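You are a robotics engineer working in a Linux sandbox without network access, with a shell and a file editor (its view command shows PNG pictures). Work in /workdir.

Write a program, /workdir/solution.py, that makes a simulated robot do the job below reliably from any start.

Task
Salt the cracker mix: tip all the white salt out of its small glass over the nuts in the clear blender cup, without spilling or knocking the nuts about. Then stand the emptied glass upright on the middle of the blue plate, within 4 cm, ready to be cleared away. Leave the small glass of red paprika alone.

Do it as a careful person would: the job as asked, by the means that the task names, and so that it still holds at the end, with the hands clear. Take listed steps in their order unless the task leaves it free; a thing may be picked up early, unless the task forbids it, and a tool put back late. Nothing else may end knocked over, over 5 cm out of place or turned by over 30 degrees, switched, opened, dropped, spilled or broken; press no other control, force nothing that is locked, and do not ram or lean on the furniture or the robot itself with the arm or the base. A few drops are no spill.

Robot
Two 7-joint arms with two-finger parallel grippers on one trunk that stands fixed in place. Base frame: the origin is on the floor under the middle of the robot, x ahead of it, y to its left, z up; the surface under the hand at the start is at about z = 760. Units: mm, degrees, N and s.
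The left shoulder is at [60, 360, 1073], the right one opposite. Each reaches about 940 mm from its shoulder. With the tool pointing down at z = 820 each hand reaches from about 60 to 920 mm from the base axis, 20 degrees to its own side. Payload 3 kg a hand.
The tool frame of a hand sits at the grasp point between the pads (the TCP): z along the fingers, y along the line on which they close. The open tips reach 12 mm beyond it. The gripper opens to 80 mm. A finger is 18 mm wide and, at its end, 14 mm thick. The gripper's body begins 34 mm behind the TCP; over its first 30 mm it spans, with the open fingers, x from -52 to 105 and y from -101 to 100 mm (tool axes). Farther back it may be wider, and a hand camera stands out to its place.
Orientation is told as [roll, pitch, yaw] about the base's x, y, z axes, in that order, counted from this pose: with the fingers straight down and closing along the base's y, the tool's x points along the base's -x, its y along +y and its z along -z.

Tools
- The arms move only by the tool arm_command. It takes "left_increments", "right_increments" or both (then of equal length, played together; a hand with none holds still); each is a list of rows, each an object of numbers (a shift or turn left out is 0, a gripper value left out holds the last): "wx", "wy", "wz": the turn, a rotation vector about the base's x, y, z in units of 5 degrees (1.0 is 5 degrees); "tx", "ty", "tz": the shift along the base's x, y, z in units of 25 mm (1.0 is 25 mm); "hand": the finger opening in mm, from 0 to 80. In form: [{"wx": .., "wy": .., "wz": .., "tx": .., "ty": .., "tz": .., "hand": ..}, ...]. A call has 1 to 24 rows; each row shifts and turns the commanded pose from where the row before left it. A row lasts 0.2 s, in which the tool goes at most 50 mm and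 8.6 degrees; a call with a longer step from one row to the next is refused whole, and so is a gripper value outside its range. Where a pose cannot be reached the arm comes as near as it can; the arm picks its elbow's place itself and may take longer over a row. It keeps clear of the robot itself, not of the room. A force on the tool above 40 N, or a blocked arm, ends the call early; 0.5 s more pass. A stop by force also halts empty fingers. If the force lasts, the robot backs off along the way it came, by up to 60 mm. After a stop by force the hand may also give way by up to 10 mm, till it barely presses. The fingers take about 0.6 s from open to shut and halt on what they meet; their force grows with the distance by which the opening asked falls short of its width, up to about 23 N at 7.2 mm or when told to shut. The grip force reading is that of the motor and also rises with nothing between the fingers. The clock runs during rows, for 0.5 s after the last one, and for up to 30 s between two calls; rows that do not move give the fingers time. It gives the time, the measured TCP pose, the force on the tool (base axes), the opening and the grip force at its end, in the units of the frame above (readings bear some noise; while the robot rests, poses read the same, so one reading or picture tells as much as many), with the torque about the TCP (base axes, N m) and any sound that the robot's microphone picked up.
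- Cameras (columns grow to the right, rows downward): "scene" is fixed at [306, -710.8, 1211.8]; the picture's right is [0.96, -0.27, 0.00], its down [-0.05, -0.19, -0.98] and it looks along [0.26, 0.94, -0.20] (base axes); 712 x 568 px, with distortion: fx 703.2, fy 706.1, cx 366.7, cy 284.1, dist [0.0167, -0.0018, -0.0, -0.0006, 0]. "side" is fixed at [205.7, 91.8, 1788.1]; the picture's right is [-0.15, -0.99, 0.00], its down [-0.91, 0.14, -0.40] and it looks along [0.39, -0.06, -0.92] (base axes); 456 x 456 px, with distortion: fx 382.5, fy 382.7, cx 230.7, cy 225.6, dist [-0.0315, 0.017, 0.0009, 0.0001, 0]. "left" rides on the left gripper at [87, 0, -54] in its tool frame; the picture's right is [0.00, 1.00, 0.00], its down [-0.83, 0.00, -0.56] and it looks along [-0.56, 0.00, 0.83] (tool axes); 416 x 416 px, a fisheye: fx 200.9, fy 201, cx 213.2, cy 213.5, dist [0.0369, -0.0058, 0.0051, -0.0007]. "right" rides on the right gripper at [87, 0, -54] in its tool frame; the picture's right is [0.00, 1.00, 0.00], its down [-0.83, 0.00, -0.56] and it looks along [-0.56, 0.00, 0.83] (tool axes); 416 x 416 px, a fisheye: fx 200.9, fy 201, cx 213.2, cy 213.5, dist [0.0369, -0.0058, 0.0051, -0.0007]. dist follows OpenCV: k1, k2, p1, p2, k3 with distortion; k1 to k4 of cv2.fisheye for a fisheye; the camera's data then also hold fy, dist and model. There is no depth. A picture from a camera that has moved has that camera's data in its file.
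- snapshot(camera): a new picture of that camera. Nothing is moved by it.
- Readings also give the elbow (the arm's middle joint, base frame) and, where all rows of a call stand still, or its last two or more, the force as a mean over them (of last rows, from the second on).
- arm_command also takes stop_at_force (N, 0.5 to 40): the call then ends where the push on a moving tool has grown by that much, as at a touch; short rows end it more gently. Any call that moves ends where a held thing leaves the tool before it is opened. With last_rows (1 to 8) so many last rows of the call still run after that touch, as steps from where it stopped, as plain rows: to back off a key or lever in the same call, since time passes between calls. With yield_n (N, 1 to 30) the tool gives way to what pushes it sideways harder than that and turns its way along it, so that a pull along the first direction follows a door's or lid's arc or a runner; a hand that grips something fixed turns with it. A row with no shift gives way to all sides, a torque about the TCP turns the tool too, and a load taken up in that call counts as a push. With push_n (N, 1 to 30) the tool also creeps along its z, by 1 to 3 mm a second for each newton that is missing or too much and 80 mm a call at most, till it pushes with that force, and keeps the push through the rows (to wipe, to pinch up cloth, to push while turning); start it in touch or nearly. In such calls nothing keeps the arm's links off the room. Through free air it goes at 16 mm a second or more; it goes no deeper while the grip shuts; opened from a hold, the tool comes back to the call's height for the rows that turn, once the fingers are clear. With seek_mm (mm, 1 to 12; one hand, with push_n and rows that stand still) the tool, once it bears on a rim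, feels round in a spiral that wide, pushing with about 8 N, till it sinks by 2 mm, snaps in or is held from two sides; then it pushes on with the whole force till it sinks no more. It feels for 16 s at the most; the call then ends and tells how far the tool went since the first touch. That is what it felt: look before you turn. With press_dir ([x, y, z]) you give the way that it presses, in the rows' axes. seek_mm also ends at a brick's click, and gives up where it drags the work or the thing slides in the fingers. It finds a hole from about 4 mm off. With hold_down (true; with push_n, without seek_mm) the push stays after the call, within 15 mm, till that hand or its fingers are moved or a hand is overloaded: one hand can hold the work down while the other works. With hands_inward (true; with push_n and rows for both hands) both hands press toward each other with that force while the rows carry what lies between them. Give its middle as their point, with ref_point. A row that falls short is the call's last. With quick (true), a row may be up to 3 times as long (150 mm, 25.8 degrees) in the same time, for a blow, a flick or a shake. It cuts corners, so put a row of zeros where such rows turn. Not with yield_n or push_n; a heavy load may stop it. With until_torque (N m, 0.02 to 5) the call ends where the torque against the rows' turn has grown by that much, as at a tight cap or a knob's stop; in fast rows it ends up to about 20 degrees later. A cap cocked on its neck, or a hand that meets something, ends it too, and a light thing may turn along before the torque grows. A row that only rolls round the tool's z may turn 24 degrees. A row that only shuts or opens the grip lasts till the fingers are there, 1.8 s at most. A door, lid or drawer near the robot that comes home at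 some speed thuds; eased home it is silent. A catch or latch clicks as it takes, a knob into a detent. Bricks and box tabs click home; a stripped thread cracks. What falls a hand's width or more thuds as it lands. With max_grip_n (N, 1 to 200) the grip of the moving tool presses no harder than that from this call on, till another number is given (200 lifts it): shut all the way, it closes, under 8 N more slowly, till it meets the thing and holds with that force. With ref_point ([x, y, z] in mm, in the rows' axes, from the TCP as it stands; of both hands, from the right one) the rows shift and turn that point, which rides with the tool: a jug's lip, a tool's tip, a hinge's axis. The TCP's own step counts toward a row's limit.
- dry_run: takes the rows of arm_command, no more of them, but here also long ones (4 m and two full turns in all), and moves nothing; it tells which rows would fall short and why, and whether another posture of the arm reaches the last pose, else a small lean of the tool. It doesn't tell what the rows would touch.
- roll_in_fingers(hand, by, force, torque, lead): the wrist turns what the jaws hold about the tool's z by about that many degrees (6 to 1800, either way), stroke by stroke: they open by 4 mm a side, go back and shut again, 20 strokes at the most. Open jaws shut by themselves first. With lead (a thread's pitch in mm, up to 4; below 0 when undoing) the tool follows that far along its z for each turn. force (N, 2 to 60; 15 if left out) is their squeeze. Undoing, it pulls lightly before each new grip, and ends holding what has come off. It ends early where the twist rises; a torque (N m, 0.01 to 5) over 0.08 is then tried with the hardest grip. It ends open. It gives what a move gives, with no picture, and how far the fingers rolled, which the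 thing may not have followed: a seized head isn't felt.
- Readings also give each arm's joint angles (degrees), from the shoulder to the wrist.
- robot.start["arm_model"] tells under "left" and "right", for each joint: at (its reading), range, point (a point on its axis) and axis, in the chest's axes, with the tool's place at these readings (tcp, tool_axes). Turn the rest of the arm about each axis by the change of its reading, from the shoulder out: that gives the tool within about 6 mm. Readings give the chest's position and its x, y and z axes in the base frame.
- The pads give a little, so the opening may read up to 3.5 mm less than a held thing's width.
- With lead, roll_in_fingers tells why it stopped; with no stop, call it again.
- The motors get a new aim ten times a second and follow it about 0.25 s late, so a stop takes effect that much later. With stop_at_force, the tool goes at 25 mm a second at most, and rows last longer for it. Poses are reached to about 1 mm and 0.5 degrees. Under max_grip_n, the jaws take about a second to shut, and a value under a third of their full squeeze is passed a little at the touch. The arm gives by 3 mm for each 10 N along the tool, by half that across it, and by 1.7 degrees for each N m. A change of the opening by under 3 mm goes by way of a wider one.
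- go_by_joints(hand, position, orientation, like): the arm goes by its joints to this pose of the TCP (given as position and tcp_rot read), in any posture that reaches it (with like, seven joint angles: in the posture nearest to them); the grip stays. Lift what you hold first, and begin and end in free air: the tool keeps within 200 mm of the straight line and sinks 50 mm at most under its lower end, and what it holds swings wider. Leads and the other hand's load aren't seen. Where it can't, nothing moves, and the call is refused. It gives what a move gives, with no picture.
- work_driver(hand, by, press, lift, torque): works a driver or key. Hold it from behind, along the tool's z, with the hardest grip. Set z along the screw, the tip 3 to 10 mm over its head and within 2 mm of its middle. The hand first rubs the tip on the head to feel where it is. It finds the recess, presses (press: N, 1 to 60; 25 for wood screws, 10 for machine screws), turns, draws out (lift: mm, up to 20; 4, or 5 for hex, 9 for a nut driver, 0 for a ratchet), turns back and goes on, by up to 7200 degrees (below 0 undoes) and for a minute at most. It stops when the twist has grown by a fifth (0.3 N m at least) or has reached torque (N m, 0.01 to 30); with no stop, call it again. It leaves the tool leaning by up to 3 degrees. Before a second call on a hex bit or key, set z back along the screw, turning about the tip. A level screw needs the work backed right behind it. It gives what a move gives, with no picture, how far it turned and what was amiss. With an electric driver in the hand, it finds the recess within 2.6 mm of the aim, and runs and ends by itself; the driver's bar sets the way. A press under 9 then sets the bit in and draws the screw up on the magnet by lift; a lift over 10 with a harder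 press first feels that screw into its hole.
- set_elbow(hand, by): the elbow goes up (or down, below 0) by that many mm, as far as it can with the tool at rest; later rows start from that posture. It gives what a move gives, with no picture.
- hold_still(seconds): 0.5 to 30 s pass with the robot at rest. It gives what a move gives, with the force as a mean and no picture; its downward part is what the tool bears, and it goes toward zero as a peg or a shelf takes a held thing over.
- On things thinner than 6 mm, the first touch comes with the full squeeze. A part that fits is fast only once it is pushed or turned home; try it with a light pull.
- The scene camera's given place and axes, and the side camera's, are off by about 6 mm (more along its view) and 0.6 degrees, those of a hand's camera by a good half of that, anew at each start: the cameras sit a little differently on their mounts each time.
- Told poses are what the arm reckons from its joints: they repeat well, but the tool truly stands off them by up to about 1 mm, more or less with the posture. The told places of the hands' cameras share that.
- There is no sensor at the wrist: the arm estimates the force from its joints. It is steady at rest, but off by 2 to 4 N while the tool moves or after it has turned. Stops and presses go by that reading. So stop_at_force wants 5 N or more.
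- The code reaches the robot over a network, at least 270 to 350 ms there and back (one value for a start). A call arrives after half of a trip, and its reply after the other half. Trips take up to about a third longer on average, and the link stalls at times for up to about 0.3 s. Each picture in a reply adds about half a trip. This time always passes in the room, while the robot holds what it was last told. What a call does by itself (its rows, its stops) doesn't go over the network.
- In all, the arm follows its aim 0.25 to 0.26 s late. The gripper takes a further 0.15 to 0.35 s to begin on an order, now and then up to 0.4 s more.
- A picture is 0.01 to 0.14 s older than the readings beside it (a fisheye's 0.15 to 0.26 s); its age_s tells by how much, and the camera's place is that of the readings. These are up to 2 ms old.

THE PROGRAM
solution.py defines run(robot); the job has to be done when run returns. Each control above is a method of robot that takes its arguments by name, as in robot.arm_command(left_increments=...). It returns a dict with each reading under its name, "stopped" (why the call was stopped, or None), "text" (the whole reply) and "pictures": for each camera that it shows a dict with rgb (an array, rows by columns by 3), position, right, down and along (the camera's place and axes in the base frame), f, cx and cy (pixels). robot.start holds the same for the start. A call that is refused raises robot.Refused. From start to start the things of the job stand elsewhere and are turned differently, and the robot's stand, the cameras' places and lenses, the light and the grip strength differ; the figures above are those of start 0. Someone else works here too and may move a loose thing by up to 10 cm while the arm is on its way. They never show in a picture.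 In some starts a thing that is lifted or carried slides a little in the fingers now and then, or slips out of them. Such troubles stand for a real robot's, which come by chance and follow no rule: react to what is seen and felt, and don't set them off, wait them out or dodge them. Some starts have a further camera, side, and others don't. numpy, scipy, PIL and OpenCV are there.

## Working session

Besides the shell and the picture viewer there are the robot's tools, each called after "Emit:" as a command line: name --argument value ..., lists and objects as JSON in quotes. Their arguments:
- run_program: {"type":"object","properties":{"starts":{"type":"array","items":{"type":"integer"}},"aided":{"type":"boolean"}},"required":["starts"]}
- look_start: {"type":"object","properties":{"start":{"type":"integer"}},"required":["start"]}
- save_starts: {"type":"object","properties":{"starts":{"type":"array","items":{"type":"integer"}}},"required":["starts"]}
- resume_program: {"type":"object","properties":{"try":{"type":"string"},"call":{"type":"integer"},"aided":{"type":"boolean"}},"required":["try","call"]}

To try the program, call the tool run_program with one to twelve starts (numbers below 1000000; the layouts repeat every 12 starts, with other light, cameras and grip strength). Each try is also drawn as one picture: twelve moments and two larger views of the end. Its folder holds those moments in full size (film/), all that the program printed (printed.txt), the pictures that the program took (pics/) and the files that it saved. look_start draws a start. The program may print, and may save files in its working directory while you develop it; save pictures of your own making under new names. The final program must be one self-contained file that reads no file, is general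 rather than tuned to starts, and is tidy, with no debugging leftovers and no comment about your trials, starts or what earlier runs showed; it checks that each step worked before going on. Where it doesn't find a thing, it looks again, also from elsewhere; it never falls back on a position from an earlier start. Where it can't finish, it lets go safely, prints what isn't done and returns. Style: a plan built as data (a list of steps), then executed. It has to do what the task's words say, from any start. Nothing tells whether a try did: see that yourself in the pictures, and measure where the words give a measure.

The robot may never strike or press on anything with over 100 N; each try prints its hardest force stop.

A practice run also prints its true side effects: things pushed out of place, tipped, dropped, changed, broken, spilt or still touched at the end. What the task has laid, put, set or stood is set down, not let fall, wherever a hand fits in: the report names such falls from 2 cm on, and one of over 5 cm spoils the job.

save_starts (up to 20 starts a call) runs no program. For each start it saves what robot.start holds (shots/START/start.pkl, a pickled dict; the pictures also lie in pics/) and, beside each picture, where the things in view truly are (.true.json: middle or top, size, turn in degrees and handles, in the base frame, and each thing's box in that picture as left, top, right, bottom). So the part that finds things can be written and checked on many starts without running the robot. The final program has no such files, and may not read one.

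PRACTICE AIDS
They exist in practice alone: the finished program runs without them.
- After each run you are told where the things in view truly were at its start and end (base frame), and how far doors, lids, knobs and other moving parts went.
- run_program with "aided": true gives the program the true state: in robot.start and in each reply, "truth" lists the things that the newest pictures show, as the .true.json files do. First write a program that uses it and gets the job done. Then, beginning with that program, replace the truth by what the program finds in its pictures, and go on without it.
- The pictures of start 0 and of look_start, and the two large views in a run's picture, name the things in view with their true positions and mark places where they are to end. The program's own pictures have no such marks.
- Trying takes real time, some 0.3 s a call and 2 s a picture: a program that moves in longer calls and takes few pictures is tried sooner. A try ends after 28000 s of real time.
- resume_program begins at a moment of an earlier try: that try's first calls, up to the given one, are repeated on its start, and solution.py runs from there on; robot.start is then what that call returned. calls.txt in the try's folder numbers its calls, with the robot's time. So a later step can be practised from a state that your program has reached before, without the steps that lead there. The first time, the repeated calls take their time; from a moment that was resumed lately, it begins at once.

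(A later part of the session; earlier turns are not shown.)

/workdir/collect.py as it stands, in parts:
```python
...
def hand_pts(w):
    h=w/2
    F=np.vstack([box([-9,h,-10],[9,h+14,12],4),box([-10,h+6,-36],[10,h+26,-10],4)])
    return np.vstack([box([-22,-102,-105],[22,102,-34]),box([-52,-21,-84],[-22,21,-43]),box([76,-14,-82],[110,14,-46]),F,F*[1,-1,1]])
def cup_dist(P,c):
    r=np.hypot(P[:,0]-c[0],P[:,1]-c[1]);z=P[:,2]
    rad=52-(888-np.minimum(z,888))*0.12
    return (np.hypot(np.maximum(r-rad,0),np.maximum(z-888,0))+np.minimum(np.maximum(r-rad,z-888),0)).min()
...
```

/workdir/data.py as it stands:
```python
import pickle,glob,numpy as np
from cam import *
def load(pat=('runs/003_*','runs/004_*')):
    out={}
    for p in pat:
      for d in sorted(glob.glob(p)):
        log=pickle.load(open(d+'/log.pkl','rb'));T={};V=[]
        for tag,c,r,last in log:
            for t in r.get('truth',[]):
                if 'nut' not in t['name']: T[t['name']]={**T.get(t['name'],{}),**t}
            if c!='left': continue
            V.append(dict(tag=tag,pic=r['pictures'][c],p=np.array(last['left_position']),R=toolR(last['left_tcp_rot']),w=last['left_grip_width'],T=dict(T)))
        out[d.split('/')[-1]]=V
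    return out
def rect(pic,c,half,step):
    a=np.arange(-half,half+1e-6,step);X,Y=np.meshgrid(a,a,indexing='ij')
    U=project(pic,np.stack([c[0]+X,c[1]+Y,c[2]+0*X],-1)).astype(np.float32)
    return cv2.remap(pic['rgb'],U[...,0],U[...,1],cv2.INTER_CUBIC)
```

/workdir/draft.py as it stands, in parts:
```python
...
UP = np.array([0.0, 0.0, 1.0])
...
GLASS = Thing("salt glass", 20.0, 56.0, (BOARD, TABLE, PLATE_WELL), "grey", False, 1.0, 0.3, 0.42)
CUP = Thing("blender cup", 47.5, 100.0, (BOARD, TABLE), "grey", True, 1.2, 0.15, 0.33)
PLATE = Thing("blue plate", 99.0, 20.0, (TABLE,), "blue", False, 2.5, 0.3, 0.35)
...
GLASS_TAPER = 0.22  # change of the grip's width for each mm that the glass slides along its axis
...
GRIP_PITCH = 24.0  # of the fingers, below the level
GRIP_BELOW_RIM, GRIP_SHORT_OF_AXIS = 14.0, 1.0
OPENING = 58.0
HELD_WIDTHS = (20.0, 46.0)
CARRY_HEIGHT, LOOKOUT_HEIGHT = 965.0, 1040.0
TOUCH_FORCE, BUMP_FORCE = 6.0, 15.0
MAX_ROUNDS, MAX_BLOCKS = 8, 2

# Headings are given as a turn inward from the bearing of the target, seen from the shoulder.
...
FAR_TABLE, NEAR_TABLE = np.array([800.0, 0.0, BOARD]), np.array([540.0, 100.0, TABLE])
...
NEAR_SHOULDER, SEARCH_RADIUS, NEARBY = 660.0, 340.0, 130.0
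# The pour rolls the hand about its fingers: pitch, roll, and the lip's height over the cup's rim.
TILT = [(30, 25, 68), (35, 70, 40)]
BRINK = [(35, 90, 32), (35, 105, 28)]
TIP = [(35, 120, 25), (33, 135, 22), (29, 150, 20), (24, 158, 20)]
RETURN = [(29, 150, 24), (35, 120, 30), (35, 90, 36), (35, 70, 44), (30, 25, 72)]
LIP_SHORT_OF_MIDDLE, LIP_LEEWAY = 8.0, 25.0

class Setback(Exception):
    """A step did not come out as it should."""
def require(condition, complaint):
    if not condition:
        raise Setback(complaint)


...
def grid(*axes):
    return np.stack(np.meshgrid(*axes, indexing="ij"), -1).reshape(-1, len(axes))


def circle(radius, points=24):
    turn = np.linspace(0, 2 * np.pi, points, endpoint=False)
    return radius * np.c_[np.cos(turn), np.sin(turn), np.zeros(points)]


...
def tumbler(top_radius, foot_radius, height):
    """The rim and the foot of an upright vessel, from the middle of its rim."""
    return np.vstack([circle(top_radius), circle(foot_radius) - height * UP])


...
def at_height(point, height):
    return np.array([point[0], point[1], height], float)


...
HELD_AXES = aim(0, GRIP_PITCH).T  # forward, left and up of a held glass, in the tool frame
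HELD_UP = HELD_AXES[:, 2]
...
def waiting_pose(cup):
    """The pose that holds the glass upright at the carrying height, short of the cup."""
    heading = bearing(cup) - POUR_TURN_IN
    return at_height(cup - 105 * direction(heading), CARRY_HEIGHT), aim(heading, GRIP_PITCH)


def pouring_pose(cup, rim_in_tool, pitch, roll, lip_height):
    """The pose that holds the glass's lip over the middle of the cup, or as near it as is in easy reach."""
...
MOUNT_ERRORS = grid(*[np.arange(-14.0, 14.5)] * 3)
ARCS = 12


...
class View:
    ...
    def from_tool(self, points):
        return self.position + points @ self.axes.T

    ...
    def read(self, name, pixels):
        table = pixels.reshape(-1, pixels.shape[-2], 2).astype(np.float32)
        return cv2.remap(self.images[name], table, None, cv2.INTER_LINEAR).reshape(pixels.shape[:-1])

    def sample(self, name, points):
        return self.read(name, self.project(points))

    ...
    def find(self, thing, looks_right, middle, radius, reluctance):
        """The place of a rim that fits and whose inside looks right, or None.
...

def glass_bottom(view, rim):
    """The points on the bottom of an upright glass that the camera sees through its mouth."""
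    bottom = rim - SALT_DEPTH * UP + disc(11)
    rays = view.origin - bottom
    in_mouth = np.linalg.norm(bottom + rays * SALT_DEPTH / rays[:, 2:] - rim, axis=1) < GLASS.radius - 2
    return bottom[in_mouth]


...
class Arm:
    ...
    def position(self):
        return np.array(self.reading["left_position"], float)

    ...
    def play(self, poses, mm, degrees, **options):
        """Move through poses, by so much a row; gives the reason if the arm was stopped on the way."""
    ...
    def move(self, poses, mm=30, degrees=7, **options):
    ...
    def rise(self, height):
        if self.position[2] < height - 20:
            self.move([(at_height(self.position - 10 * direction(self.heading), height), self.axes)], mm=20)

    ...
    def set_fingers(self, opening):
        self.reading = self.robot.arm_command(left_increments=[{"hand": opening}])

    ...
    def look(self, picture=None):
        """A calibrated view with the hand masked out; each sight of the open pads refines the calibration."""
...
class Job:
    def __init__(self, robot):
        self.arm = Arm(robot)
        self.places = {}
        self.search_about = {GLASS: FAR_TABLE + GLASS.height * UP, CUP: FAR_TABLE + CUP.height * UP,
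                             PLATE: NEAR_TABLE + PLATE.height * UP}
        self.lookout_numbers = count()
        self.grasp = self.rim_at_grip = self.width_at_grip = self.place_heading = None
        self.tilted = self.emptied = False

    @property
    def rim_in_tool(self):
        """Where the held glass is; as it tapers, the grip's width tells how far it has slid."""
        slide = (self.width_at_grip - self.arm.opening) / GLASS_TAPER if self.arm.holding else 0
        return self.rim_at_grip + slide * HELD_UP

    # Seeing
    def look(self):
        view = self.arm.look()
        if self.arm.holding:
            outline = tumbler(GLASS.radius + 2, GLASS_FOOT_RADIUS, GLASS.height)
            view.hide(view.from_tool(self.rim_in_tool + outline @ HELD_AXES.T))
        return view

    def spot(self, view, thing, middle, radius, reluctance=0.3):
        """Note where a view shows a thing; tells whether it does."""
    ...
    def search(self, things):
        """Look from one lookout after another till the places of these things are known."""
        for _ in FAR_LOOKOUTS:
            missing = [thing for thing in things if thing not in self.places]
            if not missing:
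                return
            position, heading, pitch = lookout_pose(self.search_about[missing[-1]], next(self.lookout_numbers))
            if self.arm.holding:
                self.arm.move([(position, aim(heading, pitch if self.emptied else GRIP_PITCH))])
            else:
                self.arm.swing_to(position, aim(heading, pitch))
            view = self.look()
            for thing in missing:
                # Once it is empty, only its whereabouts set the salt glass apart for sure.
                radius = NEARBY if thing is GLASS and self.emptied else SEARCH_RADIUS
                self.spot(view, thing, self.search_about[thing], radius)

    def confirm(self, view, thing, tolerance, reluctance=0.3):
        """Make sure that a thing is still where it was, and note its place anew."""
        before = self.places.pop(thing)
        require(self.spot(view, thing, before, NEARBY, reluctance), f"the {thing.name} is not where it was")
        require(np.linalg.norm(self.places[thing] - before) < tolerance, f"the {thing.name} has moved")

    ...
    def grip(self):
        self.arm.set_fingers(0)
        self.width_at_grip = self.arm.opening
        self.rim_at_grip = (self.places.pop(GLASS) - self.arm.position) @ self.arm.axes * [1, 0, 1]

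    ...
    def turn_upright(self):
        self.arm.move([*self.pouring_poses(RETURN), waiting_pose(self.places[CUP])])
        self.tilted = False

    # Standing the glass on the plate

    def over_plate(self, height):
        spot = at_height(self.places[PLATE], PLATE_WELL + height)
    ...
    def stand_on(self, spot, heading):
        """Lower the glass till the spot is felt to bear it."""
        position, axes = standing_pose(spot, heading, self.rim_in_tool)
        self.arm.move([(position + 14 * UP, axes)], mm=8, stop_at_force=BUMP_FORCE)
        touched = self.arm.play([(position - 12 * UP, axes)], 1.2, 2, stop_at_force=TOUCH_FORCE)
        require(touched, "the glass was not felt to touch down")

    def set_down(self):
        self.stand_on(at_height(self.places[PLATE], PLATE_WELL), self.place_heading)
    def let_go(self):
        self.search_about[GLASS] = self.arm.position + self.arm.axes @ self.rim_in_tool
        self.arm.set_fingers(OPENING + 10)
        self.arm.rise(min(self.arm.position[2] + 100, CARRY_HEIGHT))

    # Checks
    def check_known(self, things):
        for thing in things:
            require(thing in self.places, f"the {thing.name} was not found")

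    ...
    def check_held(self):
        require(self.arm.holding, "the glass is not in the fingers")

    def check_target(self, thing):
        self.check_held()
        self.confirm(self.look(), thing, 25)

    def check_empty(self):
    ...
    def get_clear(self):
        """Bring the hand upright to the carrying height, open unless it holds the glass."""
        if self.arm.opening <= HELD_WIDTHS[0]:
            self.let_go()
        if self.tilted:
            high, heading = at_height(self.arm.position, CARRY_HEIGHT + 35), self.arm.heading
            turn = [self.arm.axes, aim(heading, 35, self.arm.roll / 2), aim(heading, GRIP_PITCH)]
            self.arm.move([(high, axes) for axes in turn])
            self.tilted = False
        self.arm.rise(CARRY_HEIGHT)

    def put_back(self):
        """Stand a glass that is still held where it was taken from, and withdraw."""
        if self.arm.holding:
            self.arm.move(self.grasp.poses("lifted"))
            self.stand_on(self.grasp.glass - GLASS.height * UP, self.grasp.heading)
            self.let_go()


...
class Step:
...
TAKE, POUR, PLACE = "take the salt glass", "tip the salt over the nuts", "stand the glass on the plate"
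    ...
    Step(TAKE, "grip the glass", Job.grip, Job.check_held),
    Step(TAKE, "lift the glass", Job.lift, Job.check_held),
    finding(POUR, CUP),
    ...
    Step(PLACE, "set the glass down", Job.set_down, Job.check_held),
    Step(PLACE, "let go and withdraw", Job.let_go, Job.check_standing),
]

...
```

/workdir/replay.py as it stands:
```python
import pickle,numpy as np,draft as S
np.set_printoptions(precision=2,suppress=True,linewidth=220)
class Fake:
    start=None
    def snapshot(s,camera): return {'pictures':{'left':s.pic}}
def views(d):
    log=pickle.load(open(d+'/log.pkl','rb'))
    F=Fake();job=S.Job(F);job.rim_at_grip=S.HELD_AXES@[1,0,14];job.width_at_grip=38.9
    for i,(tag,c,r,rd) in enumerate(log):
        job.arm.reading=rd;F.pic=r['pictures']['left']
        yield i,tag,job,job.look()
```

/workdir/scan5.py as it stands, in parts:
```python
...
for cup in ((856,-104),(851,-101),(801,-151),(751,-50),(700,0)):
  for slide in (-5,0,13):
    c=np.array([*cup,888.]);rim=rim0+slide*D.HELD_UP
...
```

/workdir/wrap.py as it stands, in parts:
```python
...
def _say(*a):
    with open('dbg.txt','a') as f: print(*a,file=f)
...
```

```bash
cd /workdir && cat > slide.py <<'E'
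from replay import *
import glob,re,sys
def fit(v,r=20.0):
    # rim offsets in the held axes: forward, left, up
    G=S.grid(np.arange(-8,10.1,1),np.arange(-2,2.1,1),np.arange(-12,34.1,1))
    c=S.circle(1,36);c=c[np.abs(c[:,1])<0.88]
    def g(rad): return v.sample('grey',v.from_tool((G[:,None]+rad*c)@S.HELD_AXES.T))
    sc=np.tanh(np.abs(g(r+0.7)-g(r-0.7))/0.3).mean(1)
    k=sc.argmax();return G[k],sc[k]
if __name__=='__main__':
  for d in sorted(glob.glob('runs/00[56]*')):
    L=[l for l in open(d+'/dbg.txt') if l.startswith('set the glass')]
    td=[eval(re.search(r't [\d.]+ (\[.*?\])',l)[1])[2] for l in L]
    out=[]
    for i,tag,job,v in views(d):
        if job.arm.holding or tag.startswith('put the fingers'):
            g,s=fit(v);out.append('%s w%.1f f%d u%d(%.2f)'%(tag.split()[0][:3]+tag.split()[-1][:2],job.arm.opening,g[0],g[2],s))
    print(d[-2:],'touch-> rim above tcp',[round(822-z) for z in td],' | '.join(out))
E
python3 slide.py
```

```text
36 touch-> rim above tcp [14] putgl w58.0 f3 u9(0.77) | carcu w38.4 f2 u11(0.82) | tilcu w38.4 f2 u11(0.87) | turup w38.4 f2 u11(0.83) | carpl w38.4 f0 u16(0.75) | lowpl w38.4 f0 u16(0.90)
37 touch-> rim above tcp [18] putgl w58.0 f2 u10(0.93) | carcu w38.8 f2 u11(0.96) | tilcu w38.8 f2 u10(0.95) | turup w37.6 f2 u18(0.92) | carpl w37.6 f2 u15(0.98) | lowpl w37.6 f2 u16(0.94)
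38 touch-> rim above tcp [22] putgl w58.0 f1 u12(0.98) | carcu w38.6 f1 u14(0.98) | tilcu w38.3 f1 u14(0.97) | turup w37.1 f0 u20(0.98) | carpl w37.1 f0 u19(0.94) | lowpl w37.1 f-1 u20(0.93)
39 touch-> rim above tcp [26] putgl w58.0 f1 u12(0.87) | carcu w38.2 f2 u14(0.92) | tilcu w37.8 f2 u14(0.96) | turup w37.8 f2 u14(0.95) | carpl w35.7 f0 u26(0.96) | lowpl w35.7 f-1 u30(0.95)
40 touch-> rim above tcp [] putgl w57.9 f2 u11(0.79) | carcu w38.7 f1 u12(0.79) | tilcu w38.7 f1 u11(0.94) | turup w38.7 f2 u11(0.77)
41 touch-> rim above tcp [14] putgl w58.0 f0 u11(0.90) | carcu w39.1 f2 u12(0.98) | tilcu w39.0 f1 u11(0.96) | turup w39.0 f1 u11(0.97) | carpl w39.0 f1 u11(0.93) | lowpl w39.0 f-1 u15(0.87)
42 touch-> rim above tcp [] putgl w58.1 f-1 u15(0.82) | carcu w38.8 f1 u12(0.78) | tilcu w38.8 f0 u15(0.93)
43 touch-> rim above tcp [14] putgl w58.1 f1 u12(0.92) | carcu w39.2 f1 u12(0.88) | tilcu w39.2 f0 u13(0.93) | turup w39.2 f2 u12(0.83) | carpl w39.2 f1 u11(0.91) | lowpl w39.2 f-1 u16(0.82)
44 touch-> rim above tcp [14] putgl w58.0 f2 u11(0.78) | carcu w38.9 f2 u11(0.91) | tilcu w38.9 f2 u11(0.93) | turup w38.9 f2 u11(0.87) | carpl w38.9 f1 u15(0.77) | lowpl w38.9 f0 u15(0.91)
45 touch-> rim above tcp [24] putgl w58.0 f1 u11(0.85) | carcu w38.6 f2 u13(0.93) | tilcu w37.7 f1 u18(0.98) | turup w37.1 f0 u20(0.99) | carpl w36.5 f-1 u25(0.93) | lowpl w36.5 f0 u24(0.96)
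46 touch-> rim above tcp [19] putgl w58.1 f1 u12(0.85) | carcu w39.4 f1 u11(0.93) | tilcu w39.4 f0 u13(0.85) | turup w38.2 f1 u15(0.93) | carpl w38.2 f0 u15(0.87) | lowpl w37.8 f-2 u20(0.88)
47 touch-> rim above tcp [18] putgl w58.1 f1 u11(0.88) | carcu w39.6 f1 u9(0.88) | tilcu w38.9 f1 u12(0.97) | turup w38.3 f1 u15(0.92) | carpl w38.3 f1 u17(0.89) | lowpl w38.3 f0 u18(0.85)
48 touch-> rim above tcp [14] putgl w58.1 f2 u12(0.89) | carcu w38.6 f3 u11(0.96) | tilcu w38.6 f2 u10(0.92) | turup w38.6 f2 u11(0.94) | carpl w38.6 f1 u14(0.92)
50 touch-> rim above tcp [14] putgl w58.1 f1 u12(0.87) | carcu w39.4 f1 u11(0.90) | tilcu w39.4 f1 u11(0.90) | turup w39.4 f1 u12(0.88) | carpl w39.4 f-1 u16(0.86)
51 touch-> rim above tcp [22] putgl w58.0 f1 u12(0.83) | carcu w39.1 f2 u12(0.91) | tilcu w39.1 f0 u13(0.87) | turup w36.8 f1 u21(0.86) | carpl w36.8 f-1 u24(0.89)
52 touch-> rim above tcp [14] putgl w58.1 f2 u11(0.82) | carcu w38.5 f2 u12(0.95) | tilcu w38.5 f0 u14(0.95) | turup w38.5 f2 u12(0.95) | carpl w38.5 f2 u12(0.89)
54 touch-> rim above tcp [6, -1, -6, 14] putgl w58.1 f1 u10(0.92) | carcu w40.6 f1 u2(0.96) | tilcu w40.2 f-1 u2(0.93) | turup w39.8 f1 u3(0.93) | carpl w39.8 f1 u4(0.95) | putgl w57.7 f1 u16(0.83) | finpl w39.8 f3 u-2(0.90) | carpl w39.8 f1 u2(0.85) | putgl w57.7 f-1 u16(0.84) | finpl w39.8 f1 u-9(0.94) | carpl w39.8 f-1 u-5(0.79) | putgl w57.7 f5 u10(0.80) | finpl w38.6 f4 u10(0.92) | carpl w38.6 f2 u14(0.85)
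58 touch-> rim above tcp [13] putgl w58.0 f2 u10(0.97) | carcu w39.1 f1 u10(0.99) | tilcu w39.1 f1 u11(0.99) | turup w39.1 f2 u10(0.98) | carpl w39.1 f2 u10(0.92)
64 touch-> rim above tcp [13] putgl w58.0 f0 u11(0.92) | carcu w39.1 f1 u12(0.93) | tilcu w39.1 f0 u11(0.95) | turup w39.1 f0 u11(0.95) | carpl w39.1 f1 u10(0.90)
66 touch-> rim above tcp [13] putgl w58.0 f4 u12(0.91) | carcu w39.1 f4 u11(0.97) | tilcu w39.1 f4 u10(0.93) | turup w39.1 f4 u11(0.96) | carpl w39.1 f4 u10(0.93)
```

```bash
cd /workdir && cp draft.py draft_v2.py && python3 - <<'E'
s=open('draft.py').read()
def rep(a,b):
    global s
    assert s.count(a)==1,(s.count(a),a)
    s=s.replace(a,b)
rep('''GRIP_BELOW_RIM, GRIP_SHORT_OF_AXIS = 14.0, 1.0
''','''GRIP_BELOW_RIM, LEAST_BELOW_RIM, GRIP_SHORT_OF_AXIS = 14.0, 4.0, 1.0
''')
rep('''ARCS = 12
''','''HELD_RIMS = grid(np.arange(-8.0, 11), np.arange(-2.0, 3), np.arange(-12.0, 35))  # forward, left, up
ARCS = 12
''')
rep('''def glass_bottom(view, rim):
''','''def held_rim(view):
    """Where the rim of the held glass shows in the tool frame, or None."""
    spokes = circle(1.0, 36)
    spokes = spokes[np.abs(spokes[:, 1]) < 0.88]  # those that keep off the pads
    inside, outside = (view.sample("grey", view.from_tool((HELD_RIMS[:, None] + radius * spokes) @ HELD_AXES.T))
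                       for radius in (GLASS.radius - 0.4, GLASS.radius + 1.0))
    fits = np.tanh(np.abs(outside - inside) / GLASS.contrast).mean(1)
    return HELD_AXES @ HELD_RIMS[fits.argmax()] * [1, 0, 1] if fits.max() > 0.65 else None


def glass_bottom(view, rim):
''')
rep('''        self.grasp = self.rim_at_grip = self.width_at_grip = self.place_heading = None
        self.tilted = self.emptied = False

    @property
    def rim_in_tool(self):
        """Where the held glass is; as it tapers, the grip's width tells how far it has slid."""
        slide = (self.width_at_grip - self.arm.opening) / GLASS_TAPER if self.arm.holding else 0
        return self.rim_at_grip + slide * HELD_UP
''','''        self.grasp = self.rim_when_seen = self.width_when_seen = self.place_heading = None
        self.tilted = self.emptied = False

    @property
    def rim_in_tool(self):
        """Where the held glass is; as it tapers, the grip's width tells how far it slid since it was seen."""
        slide = (self.width_when_seen - self.arm.opening) / GLASS_TAPER if self.arm.holding else 0
        return self.rim_when_seen + slide * HELD_UP

    @property
    def hanging_by_rim(self):
        return self.arm.holding and self.rim_in_tool @ HELD_UP < LEAST_BELOW_RIM
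''')
rep('''        if self.arm.holding:
            outline = tumbler(''','''        if self.arm.holding:
            rim = held_rim(view)
            if rim is not None:
                self.rim_when_seen, self.width_when_seen = rim, self.arm.opening
            outline = tumbler(''')
rep('''        self.width_at_grip = self.arm.opening
        self.rim_at_grip = (self.places''','''        self.width_when_seen = self.arm.opening
        self.rim_when_seen = (self.places''')
rep('''        require(touched, "the glass was not felt to touch down")
''','''        require(touched, "the glass was not felt to touch down")
        self.search_about[GLASS] = spot + GLASS.height * UP
''')
rep('''        self.search_about[GLASS] = self.arm.position + self.arm.axes @ self.rim_in_tool
        self.arm.set_fingers(OPENING + 10)
        self.arm.rise(min(self.arm.position[2] + 100, CARRY_HEIGHT))
''','''        self.search_about[GLASS] = at_height(self.arm.position, self.search_about[GLASS][2])
        self.arm.set_fingers(OPENING + 10)
        self.arm.rise(min(self.arm.position[2] + 100, CARRY_HEIGHT))

    def inspect_plate(self):
        """Find the plate and the glass anew, from where the hand is or else from the lookouts."""
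        del self.places[PLATE]
        view = self.look()
        for thing in (PLATE, GLASS):
            self.spot(view, thing, self.search_about[thing], NEARBY)
        self.search((PLATE, GLASS))
''')
rep('''    def check_target(self, thing):
''','''    def check_lifted(self):
        self.check_held()
        self.look()
        require(not self.hanging_by_rim, "the glass has slid down in the fingers")

    def check_released(self):
        require(self.arm.opening > OPENING, "the fingers have not opened")

    def check_target(self, thing):
''')
rep('''        view = self.look()
        self.confirm(view, PLATE, NEARBY)
        require(self.spot(view, GLASS, self.search_about[GLASS], 40), "the glass is not seen standing")
        off_middle''','''        self.check_known((PLATE, GLASS))
        off_middle''')
rep('''        """Bring the hand upright to the carrying height, open unless it holds the glass."""
''','''        """Bring the hand upright to the carrying height, open unless it holds the glass well."""
''')
rep('''            self.tilted = False
        self.arm.rise(CARRY_HEIGHT)
''','''            self.tilted = False
        self.arm.rise(CARRY_HEIGHT)
        if self.hanging_by_rim and not self.emptied:
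            self.put_back()
''')
rep('''Job.lift, Job.check_held),''','''Job.lift, Job.check_lifted),''')
rep('''    Step(PLACE, "let go and withdraw", Job.let_go, Job.check_standing),
''','''    Step(PLACE, "let go and withdraw", Job.let_go, Job.check_released),
    Step(PLACE, "look at the glass on the plate", Job.inspect_plate, Job.check_standing),
''')
open('draft.py','w').write(s)
E
sed -i 's/rim_at_grip/rim_when_seen/; s/width_at_grip/width_when_seen/' replay.py off.py
cat > slide.py <<'E'
from replay import *
import glob,re,sys
for d in sorted(glob.glob(sys.argv[1])):
    L=[l for l in open(d+'/dbg.txt') if l.startswith('set the glass')]
    td=[eval(re.search(r't [\d.]+ (\[.*?\])',l)[1])[2] for l in L]
    out=[]
    for i,tag,job,v in views(d):
        if job.arm.holding:
            g=S.held_rim(v);out.append('%.1f:'%job.arm.opening+('None' if g is None else '%d,%d'%tuple(np.round(g@S.HELD_AXES)[[0,2]])))
    print(d[-2:],[round(822-z) for z in td],'  '.join(out))
E
python3 slide.py 'runs/00[56]*'; sed -i 's/for slide in (-5,0,13)/for slide in (-18,-10,0,16)/; s/^print(.plate.)/sys.exit()/' scan5.py; python3 scan5.py | cut -c1-120
```

```text
36 [14] 38.4:2,10  38.4:2,9  38.4:2,10  38.4:1,13  38.4:0,14
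37 [18] 38.8:3,9  38.8:2,9  37.6:2,15  37.6:2,14  37.6:2,15
38 [22] 38.6:1,13  38.3:1,13  37.1:0,19  37.1:0,18  37.1:-1,19
39 [26] 38.2:3,12  37.8:2,13  37.8:2,13  35.7:0,25  35.7:-1,28
40 [] 38.7:1,11  38.7:1,10  38.7:0,15
41 [14] 39.1:2,10  39.0:1,10  39.0:1,10  39.0:1,9  39.0:0,14
42 [] 38.8:10,-7  38.8:-1,16
43 [14] 39.2:2,10  39.2:1,10  39.2:2,11  39.2:2,10  39.2:-1,15
44 [14] 38.9:2,9  38.9:2,10  38.9:2,10  38.9:2,10  38.9:1,13
45 [24] 38.6:2,11  37.7:1,18  37.1:0,19  36.5:0,23  36.5:0,23
46 [19] 39.4:2,10  39.4:0,12  38.2:1,14  38.2:0,14  37.8:-2,19
47 [18] 39.6:2,9  38.9:1,11  38.3:1,14  38.3:1,15  38.3:0,17
48 [14] 38.6:3,10  38.6:2,9  38.6:3,11  38.6:1,13
50 [14] 39.4:1,10  39.4:2,9  39.4:2,10  39.4:0,15
51 [22] 39.1:2,11  39.1:0,12  36.8:2,20  36.8:0,23
52 [14] 38.5:2,10  38.5:0,13  38.5:2,11  38.5:1,14
54 [6, -1, -6, 14] 40.6:1,0  40.2:0,1  39.8:1,2  39.8:1,3  39.8:3,-3  39.8:1,3  39.8:1,-11  39.8:-1,-6  38.6:4,9  38.6:4,9
58 [13] 39.1:1,9  39.1:1,9  39.1:2,9  39.1:2,9
64 [13] 39.1:1,11  39.1:1,10  39.1:1,10  39.1:1,9
66 [13] 39.1:4,10  39.1:3,13  39.1:4,10  39.1:4,8
pour
(856, -104) -18 shelf 208 err  0.1 margin  24 q4min  39 q6min  12 q3  -23..  1 dq 13 hand-cup 9 glass-cup 15 [ 31.  43. 
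(856, -104) -10 shelf 208 err  0.1 margin  24 q4min  38 q6min  13 q3  -23.. -2 dq 12 hand-cup 11 glass-cup 15 [ 31.  43.
(856, -104) 0 shelf 209 err  0.1 margin  23 q4min  35 q6min  14 q3  -23.. -2 dq 11 hand-cup 13 glass-cup 15 [ 31.  43.  Traceback (most recent call last):
  File "/workdir/scan5.py", line 13, in <module>
    P=[D.pouring_pose(c,rim,*k) for k in D.TILT+D.BRINK+D.TIP+D.RETURN]
       ~~~~~~~~~~~~~~^^^^^^^^^^
  File "/workdir/draft.py", line 213, in pouring_pose
    require(shortfall < LIP_LEEWAY, "the cup is out of reach")
    ~~~~~~~^^^^^^^^^^^^^^^^^^^^^^^^^^^^^^^^^^^^^^^^^^^^^^^^^^^
  File "/workdir/draft.py", line 83, in require
    raise Setback(complaint)
draft.Setback: the cup is out of reach
```

```bash
cd /workdir && cp draft_v2.py draft.py && python3 - <<'E'
s=open('draft.py').read()
def rep(a,b):
    global s
    assert s.count(a)==1,(s.count(a),a)
    s=s.replace(a,b)
rep('''MAX_ROUNDS, MAX_BLOCKS = 8, 2
''','''MAX_ROUNDS, MAX_REGRIPS, MAX_BLOCKS = 10, 3, 2
''')
rep('LIP_LEEWAY = 8.0, 25.0','LIP_LEEWAY = 8.0, 32.0')
rep('''        self.tilted = self.emptied = False

''','''        self.tilted = self.emptied = False
        self.regrips = 0

''')
rep('''        return self.rim_at_grip + slide * HELD_UP
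''','''        return self.rim_at_grip + slide * HELD_UP

    @property
    def wants_regrip(self):
        """Whether the full glass has slid down, so that the fingers hold it by its wider rim."""
        return (self.arm.holding and not self.emptied and self.regrips < MAX_REGRIPS
                and self.arm.opening > self.width_at_grip + 0.8)
''')
rep('''        self.arm.move([(position + 14 * UP, axes)], mm=8, stop_at_force=BUMP_FORCE)
        touched = self.arm.play([(position - 12 * UP, axes)], 1.2, 2, stop_at_force=TOUCH_FORCE)
        require(touched, "the glass was not felt to touch down")
''','''        self.arm.move([(position + 22 * UP, axes)], mm=8, stop_at_force=BUMP_FORCE)
        touched = self.arm.play([(position - 12 * UP, axes)], 1.45, 2, stop_at_force=TOUCH_FORCE)
        require(touched, "the glass was not felt to touch down")
        self.search_about[GLASS] = spot + GLASS.height * UP
''')
rep('''        self.search_about[GLASS] = self.arm.position + self.arm.axes @ self.rim_in_tool
        self.arm.set_fingers(OPENING + 10)
        self.arm.rise(min(self.arm.position[2] + 100, CARRY_HEIGHT))
''','''        self.search_about[GLASS] = at_height(self.arm.position, self.search_about[GLASS][2])
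        self.arm.set_fingers(OPENING + 10)
        self.arm.rise(min(self.arm.position[2] + 100, CARRY_HEIGHT))

    def inspect_plate(self):
        """Find the plate and the glass anew, from where the hand is or else from the lookouts."""
        del self.places[PLATE]
        view = self.look()
        for thing in (PLATE, GLASS):
            self.spot(view, thing, self.search_about[thing], NEARBY)
        self.search((PLATE, GLASS))
''')
rep('''        require(self.arm.holding, "the glass is not in the fingers")
''','''        require(self.arm.holding, "the glass is not in the fingers")
        require(not self.wants_regrip, "the glass has slid down in the fingers")

    def check_released(self):
        require(self.arm.opening > OPENING, "the fingers have not opened")
''')
rep('''        view = self.look()
        self.confirm(view, PLATE, NEARBY)
        require(self.spot(view, GLASS, self.search_about[GLASS], 40), "the glass is not seen standing")
        off_middle''','''        self.check_known((PLATE, GLASS))
        off_middle''')
rep('''        """Bring the hand upright to the carrying height, open unless it holds the glass."""
''','''        """Bring the hand upright to the carrying height, open unless it holds the glass well."""
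''')
rep('''            self.tilted = False
        self.arm.rise(CARRY_HEIGHT)
''','''            self.tilted = False
        self.arm.rise(CARRY_HEIGHT)
        if self.wants_regrip:
            self.regrips += 1
            self.put_back()
''')
rep('''    Step(PLACE, "let go and withdraw", Job.let_go, Job.check_standing),
''','''    Step(PLACE, "let go and withdraw", Job.let_go, Job.check_released),
    Step(PLACE, "look at the glass on the plate", Job.inspect_plate, Job.check_standing),
''')
open('draft.py','w').write(s)
E
sed -i 's/rim_when_seen/rim_at_grip/; s/width_when_seen/width_at_grip/' replay.py off.py
cat > scan8.py <<'E'
from emu import *
import draft as D
rim0=D.HELD_AXES@[1,0,14]
for cup in ((853,-102),(751,-50)):
  c=np.array([*cup,888.])
  for a,t in ((0,0),(-5,-5),(-5,-12),(-5,-20),(10,10),(16,16),(0,10)):
    rim=rim0+a*D.HELD_UP;tr=rim0+t*D.HELD_UP
    w=D.waiting_pose(c);P=[w]+[D.pouring_pose(c,rim,*k) for k in D.TILT+D.BRINK+D.TIP+D.RETURN]+[w]
    H=kin.hand_pts(39);G=tr+D.tumbler(21,15.5,56)@D.HELD_AXES.T;hc=[];gc=[]
    for (p,R),(p1,R1) in zip(P,P[1:]):
        rv=Rot.from_matrix(R1@R.T).as_rotvec();x=[(p+(p1-p)*u,Rot.from_rotvec(rv*u).as_matrix()@R) for u in np.linspace(0,1,12)]
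        hc.append(min(kin.cup_dist(pp+H@RR.T,c).min() for pp,RR in x));gc.append(min(kin.cup_dist(pp+G@RR.T,c).min() for pp,RR in x))
    print(cup,a,t,'hand',np.array(hc),'glass',np.array(gc))
E
python3 scan8.py
```

```text
(853, -102) 0 0 hand [38. 16. 14. 13. 13. 13. 14. 18. 21. 18. 17. 18. 20. 41.] glass [18. 15. 17. 24. 24. 21. 19. 19. 19. 23. 28. 21. 19. 22.]
(853, -102) -5 -5 hand [42. 18. 16. 13. 12. 12. 13. 15. 18. 17. 17. 20. 22. 46.] glass [18. 15. 17. 24. 24. 21. 19. 19. 19. 23. 28. 21. 19. 22.]
(853, -102) -5 -12 hand [42. 18. 16. 13. 12. 12. 13. 15. 18. 17. 17. 20. 22. 46.] glass [12. 10. 17. 26. 25. 23. 23. 23. 24. 27. 29. 20. 14. 16.]
(853, -102) -5 -20 hand [42. 18. 16. 13. 12. 12. 13. 15. 18. 17. 17. 20. 22. 46.] glass [ 4.  3. 20. 27. 26. 26. 26. 27. 28. 31. 31. 22.  7.  8.]
(853, -102) 10 10 hand [29. 11. 11. 12. 12. 15. 18. 23. 27. 20. 16. 15. 15. 33.] glass [18. 16. 17. 24. 24. 21. 19. 19. 19. 23. 28. 21. 20. 22.]
(853, -102) 16 16 hand [23.  8.  8. 11. 12. 15. 20. 26. 26. 20. 15. 12. 12. 27.] glass [18. 16. 17. 23. 24. 21. 19. 19. 19. 23. 27. 21. 20. 22.]
(853, -102) 0 10 hand [38. 16. 14. 13. 13. 13. 14. 18. 21. 18. 17. 18. 20. 41.] glass [27. 21. 21. 26. 23. 18. 14. 13. 13. 18. 28. 25. 25. 31.]
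(751, -50) 0 0 hand [38. 16. 13. 12. 13. 13. 14. 18. 21. 18. 15. 15. 19. 41.] glass [18. 15. 18. 26. 24. 21. 19. 19. 19. 23. 29. 22. 19. 22.]
(751, -50) -5 -5 hand [42. 18. 15. 13. 12. 12. 13. 15. 18. 17. 17. 17. 21. 46.] glass [18. 15. 18. 26. 24. 21. 19. 19. 19. 23. 29. 22. 19. 22.]
(751, -50) -5 -12 hand [42. 18. 15. 13. 12. 12. 13. 15. 18. 17. 17. 17. 21. 46.] glass [12. 10. 19. 27. 25. 23. 23. 23. 24. 27. 30. 22. 14. 16.]
(751, -50) -5 -20 hand [42. 18. 15. 13. 12. 12. 13. 15. 18. 17. 17. 17. 21. 46.] glass [ 4.  3. 22. 27. 26. 26. 26. 27. 28. 31. 31. 24.  7.  8.]
(751, -50) 10 10 hand [29. 11. 10. 10. 12. 15. 18. 20. 20. 20. 12. 12. 15. 33.] glass [18. 16. 18. 26. 24. 21. 19. 19. 19. 23. 29. 22. 20. 22.]
(751, -50) 16 16 hand [23.  8.  8.  8. 12. 15. 17. 15. 15. 17. 11. 10. 12. 27.] glass [18. 16. 18. 26. 24. 21. 19. 19. 19. 23. 29. 22. 20. 22.]
(751, -50) 0 10 hand [38. 16. 13. 12. 13. 13. 14. 18. 21. 18. 15. 15. 19. 41.] glass [27. 21. 21. 26. 23. 18. 14. 13. 13. 18. 28. 25. 25. 31.]
```

```bash
cd /workdir && sed -i 's/TILT = \[(30, 25, 68), (35, 70, 40)\]/TILT = [(30, 25, 76), (35, 70, 42)]/; s/(35, 70, 44), (30, 25, 72)\]/(35, 70, 46), (30, 25, 80)]/' draft.py && grep -n "^TILT\|^RETURN" draft.py && cat > faults.py <<'E'

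# ---- temporary fault injection ----
_PL=np.array([(448,185),(511,-88),(477,379),(443,107),(502,-38),(454,132),(545,-51),(520,-109),(512,59),(452,58),(480,180),(525,-162)])
_F={'lay':None,'blind':{},'done':set()};_att2=attempt;_spot=Job.spot
def _sp(self,view,thing,*a,**k):
    if _F['blind'].get(thing,0)>0:
        _F['blind'][thing]-=1
        ok=_spot(self,view,thing,*a,**k) if False else view.find(thing,{GLASS: holds_no_spice if self.emptied else holds_salt, CUP: holds_nuts, PLATE: is_blue}[thing],a[0],a[1],.3)
        _say('   blind',thing.name,'would be',None if ok is None else ok.round());return False
    return _spot(self,view,thing,*a,**k)
Job.spot=_sp
def attempt(job,goal,*actions):
    if _F['lay'] is None:
        _F['lay']=int(np.linalg.norm(_PL-job.places[PLATE][:2],axis=1).argmin());_say('layout',_F['lay'])
    L=_F['lay'];first=goal not in _F['done'];_F['done'].add(goal)
    def on(l,g): return L==l and first and goal.startswith(g)
    def forget(t,n):
        job.places.pop(t,None);_F['blind'][t]=n
    if on(0,'find the blender cup and'): _F['blind'][GLASS]=3;_F['blind'][CUP]=2
    if on(1,'find the blue'): forget(PLATE,0);job.search_about[PLATE]=NEAR_TABLE+20*UP
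    if on(2,'find the blue'): forget(PLATE,3);job.search_about[PLATE]=NEAR_TABLE+20*UP
    if on(2,'look at'): _F['blind'][PLATE]=2;_F['blind'][GLASS]=4
    if on(3,'hover'): job.places[GLASS]=job.places[GLASS]+[-60,70,0]
    if on(4,'lift'): job.width_at_grip-=1.2
    if on(5,'carry the glass to the cup'): job.places[CUP]=job.places[CUP]+[-70,65,0]
    if on(6,'tilt'): job.width_at_grip-=1.2
    if on(7,'carry the glass over'): job.places[PLATE]=job.places[PLATE]+[75,60,0]
    if on(8,'carry the glass to the cup'): _F['blind'][CUP]=4
    if on(9,'lift'): job.arm.set_fingers(50);job.arm.move([(job.arm.position+45*UP,job.arm.axes)],mm=10);job.arm.set_fingers(0);actions=(Job.check_held,)
    if on(10,'find the blue'): forget(PLATE,1)
    if on(10,'set the glass'): job.places[PLATE]=job.places[PLATE]+[25,-27,0]
    if on(11,'turn the glass'):
        def bad(j): j.emptied=False;raise Setback('pretend salt left')
        actions=(actions[0],bad)
    return _att2(job,goal,*actions)
E
cat draft.py wrap.py faults.py > solution.py && python3 -c "import solution"
```

```text
70:TILT = [(30, 25, 76), (35, 70, 42)]
73:RETURN = [(29, 150, 24), (35, 120, 30), (35, 90, 36), (35, 70, 46), (30, 25, 80)]
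```

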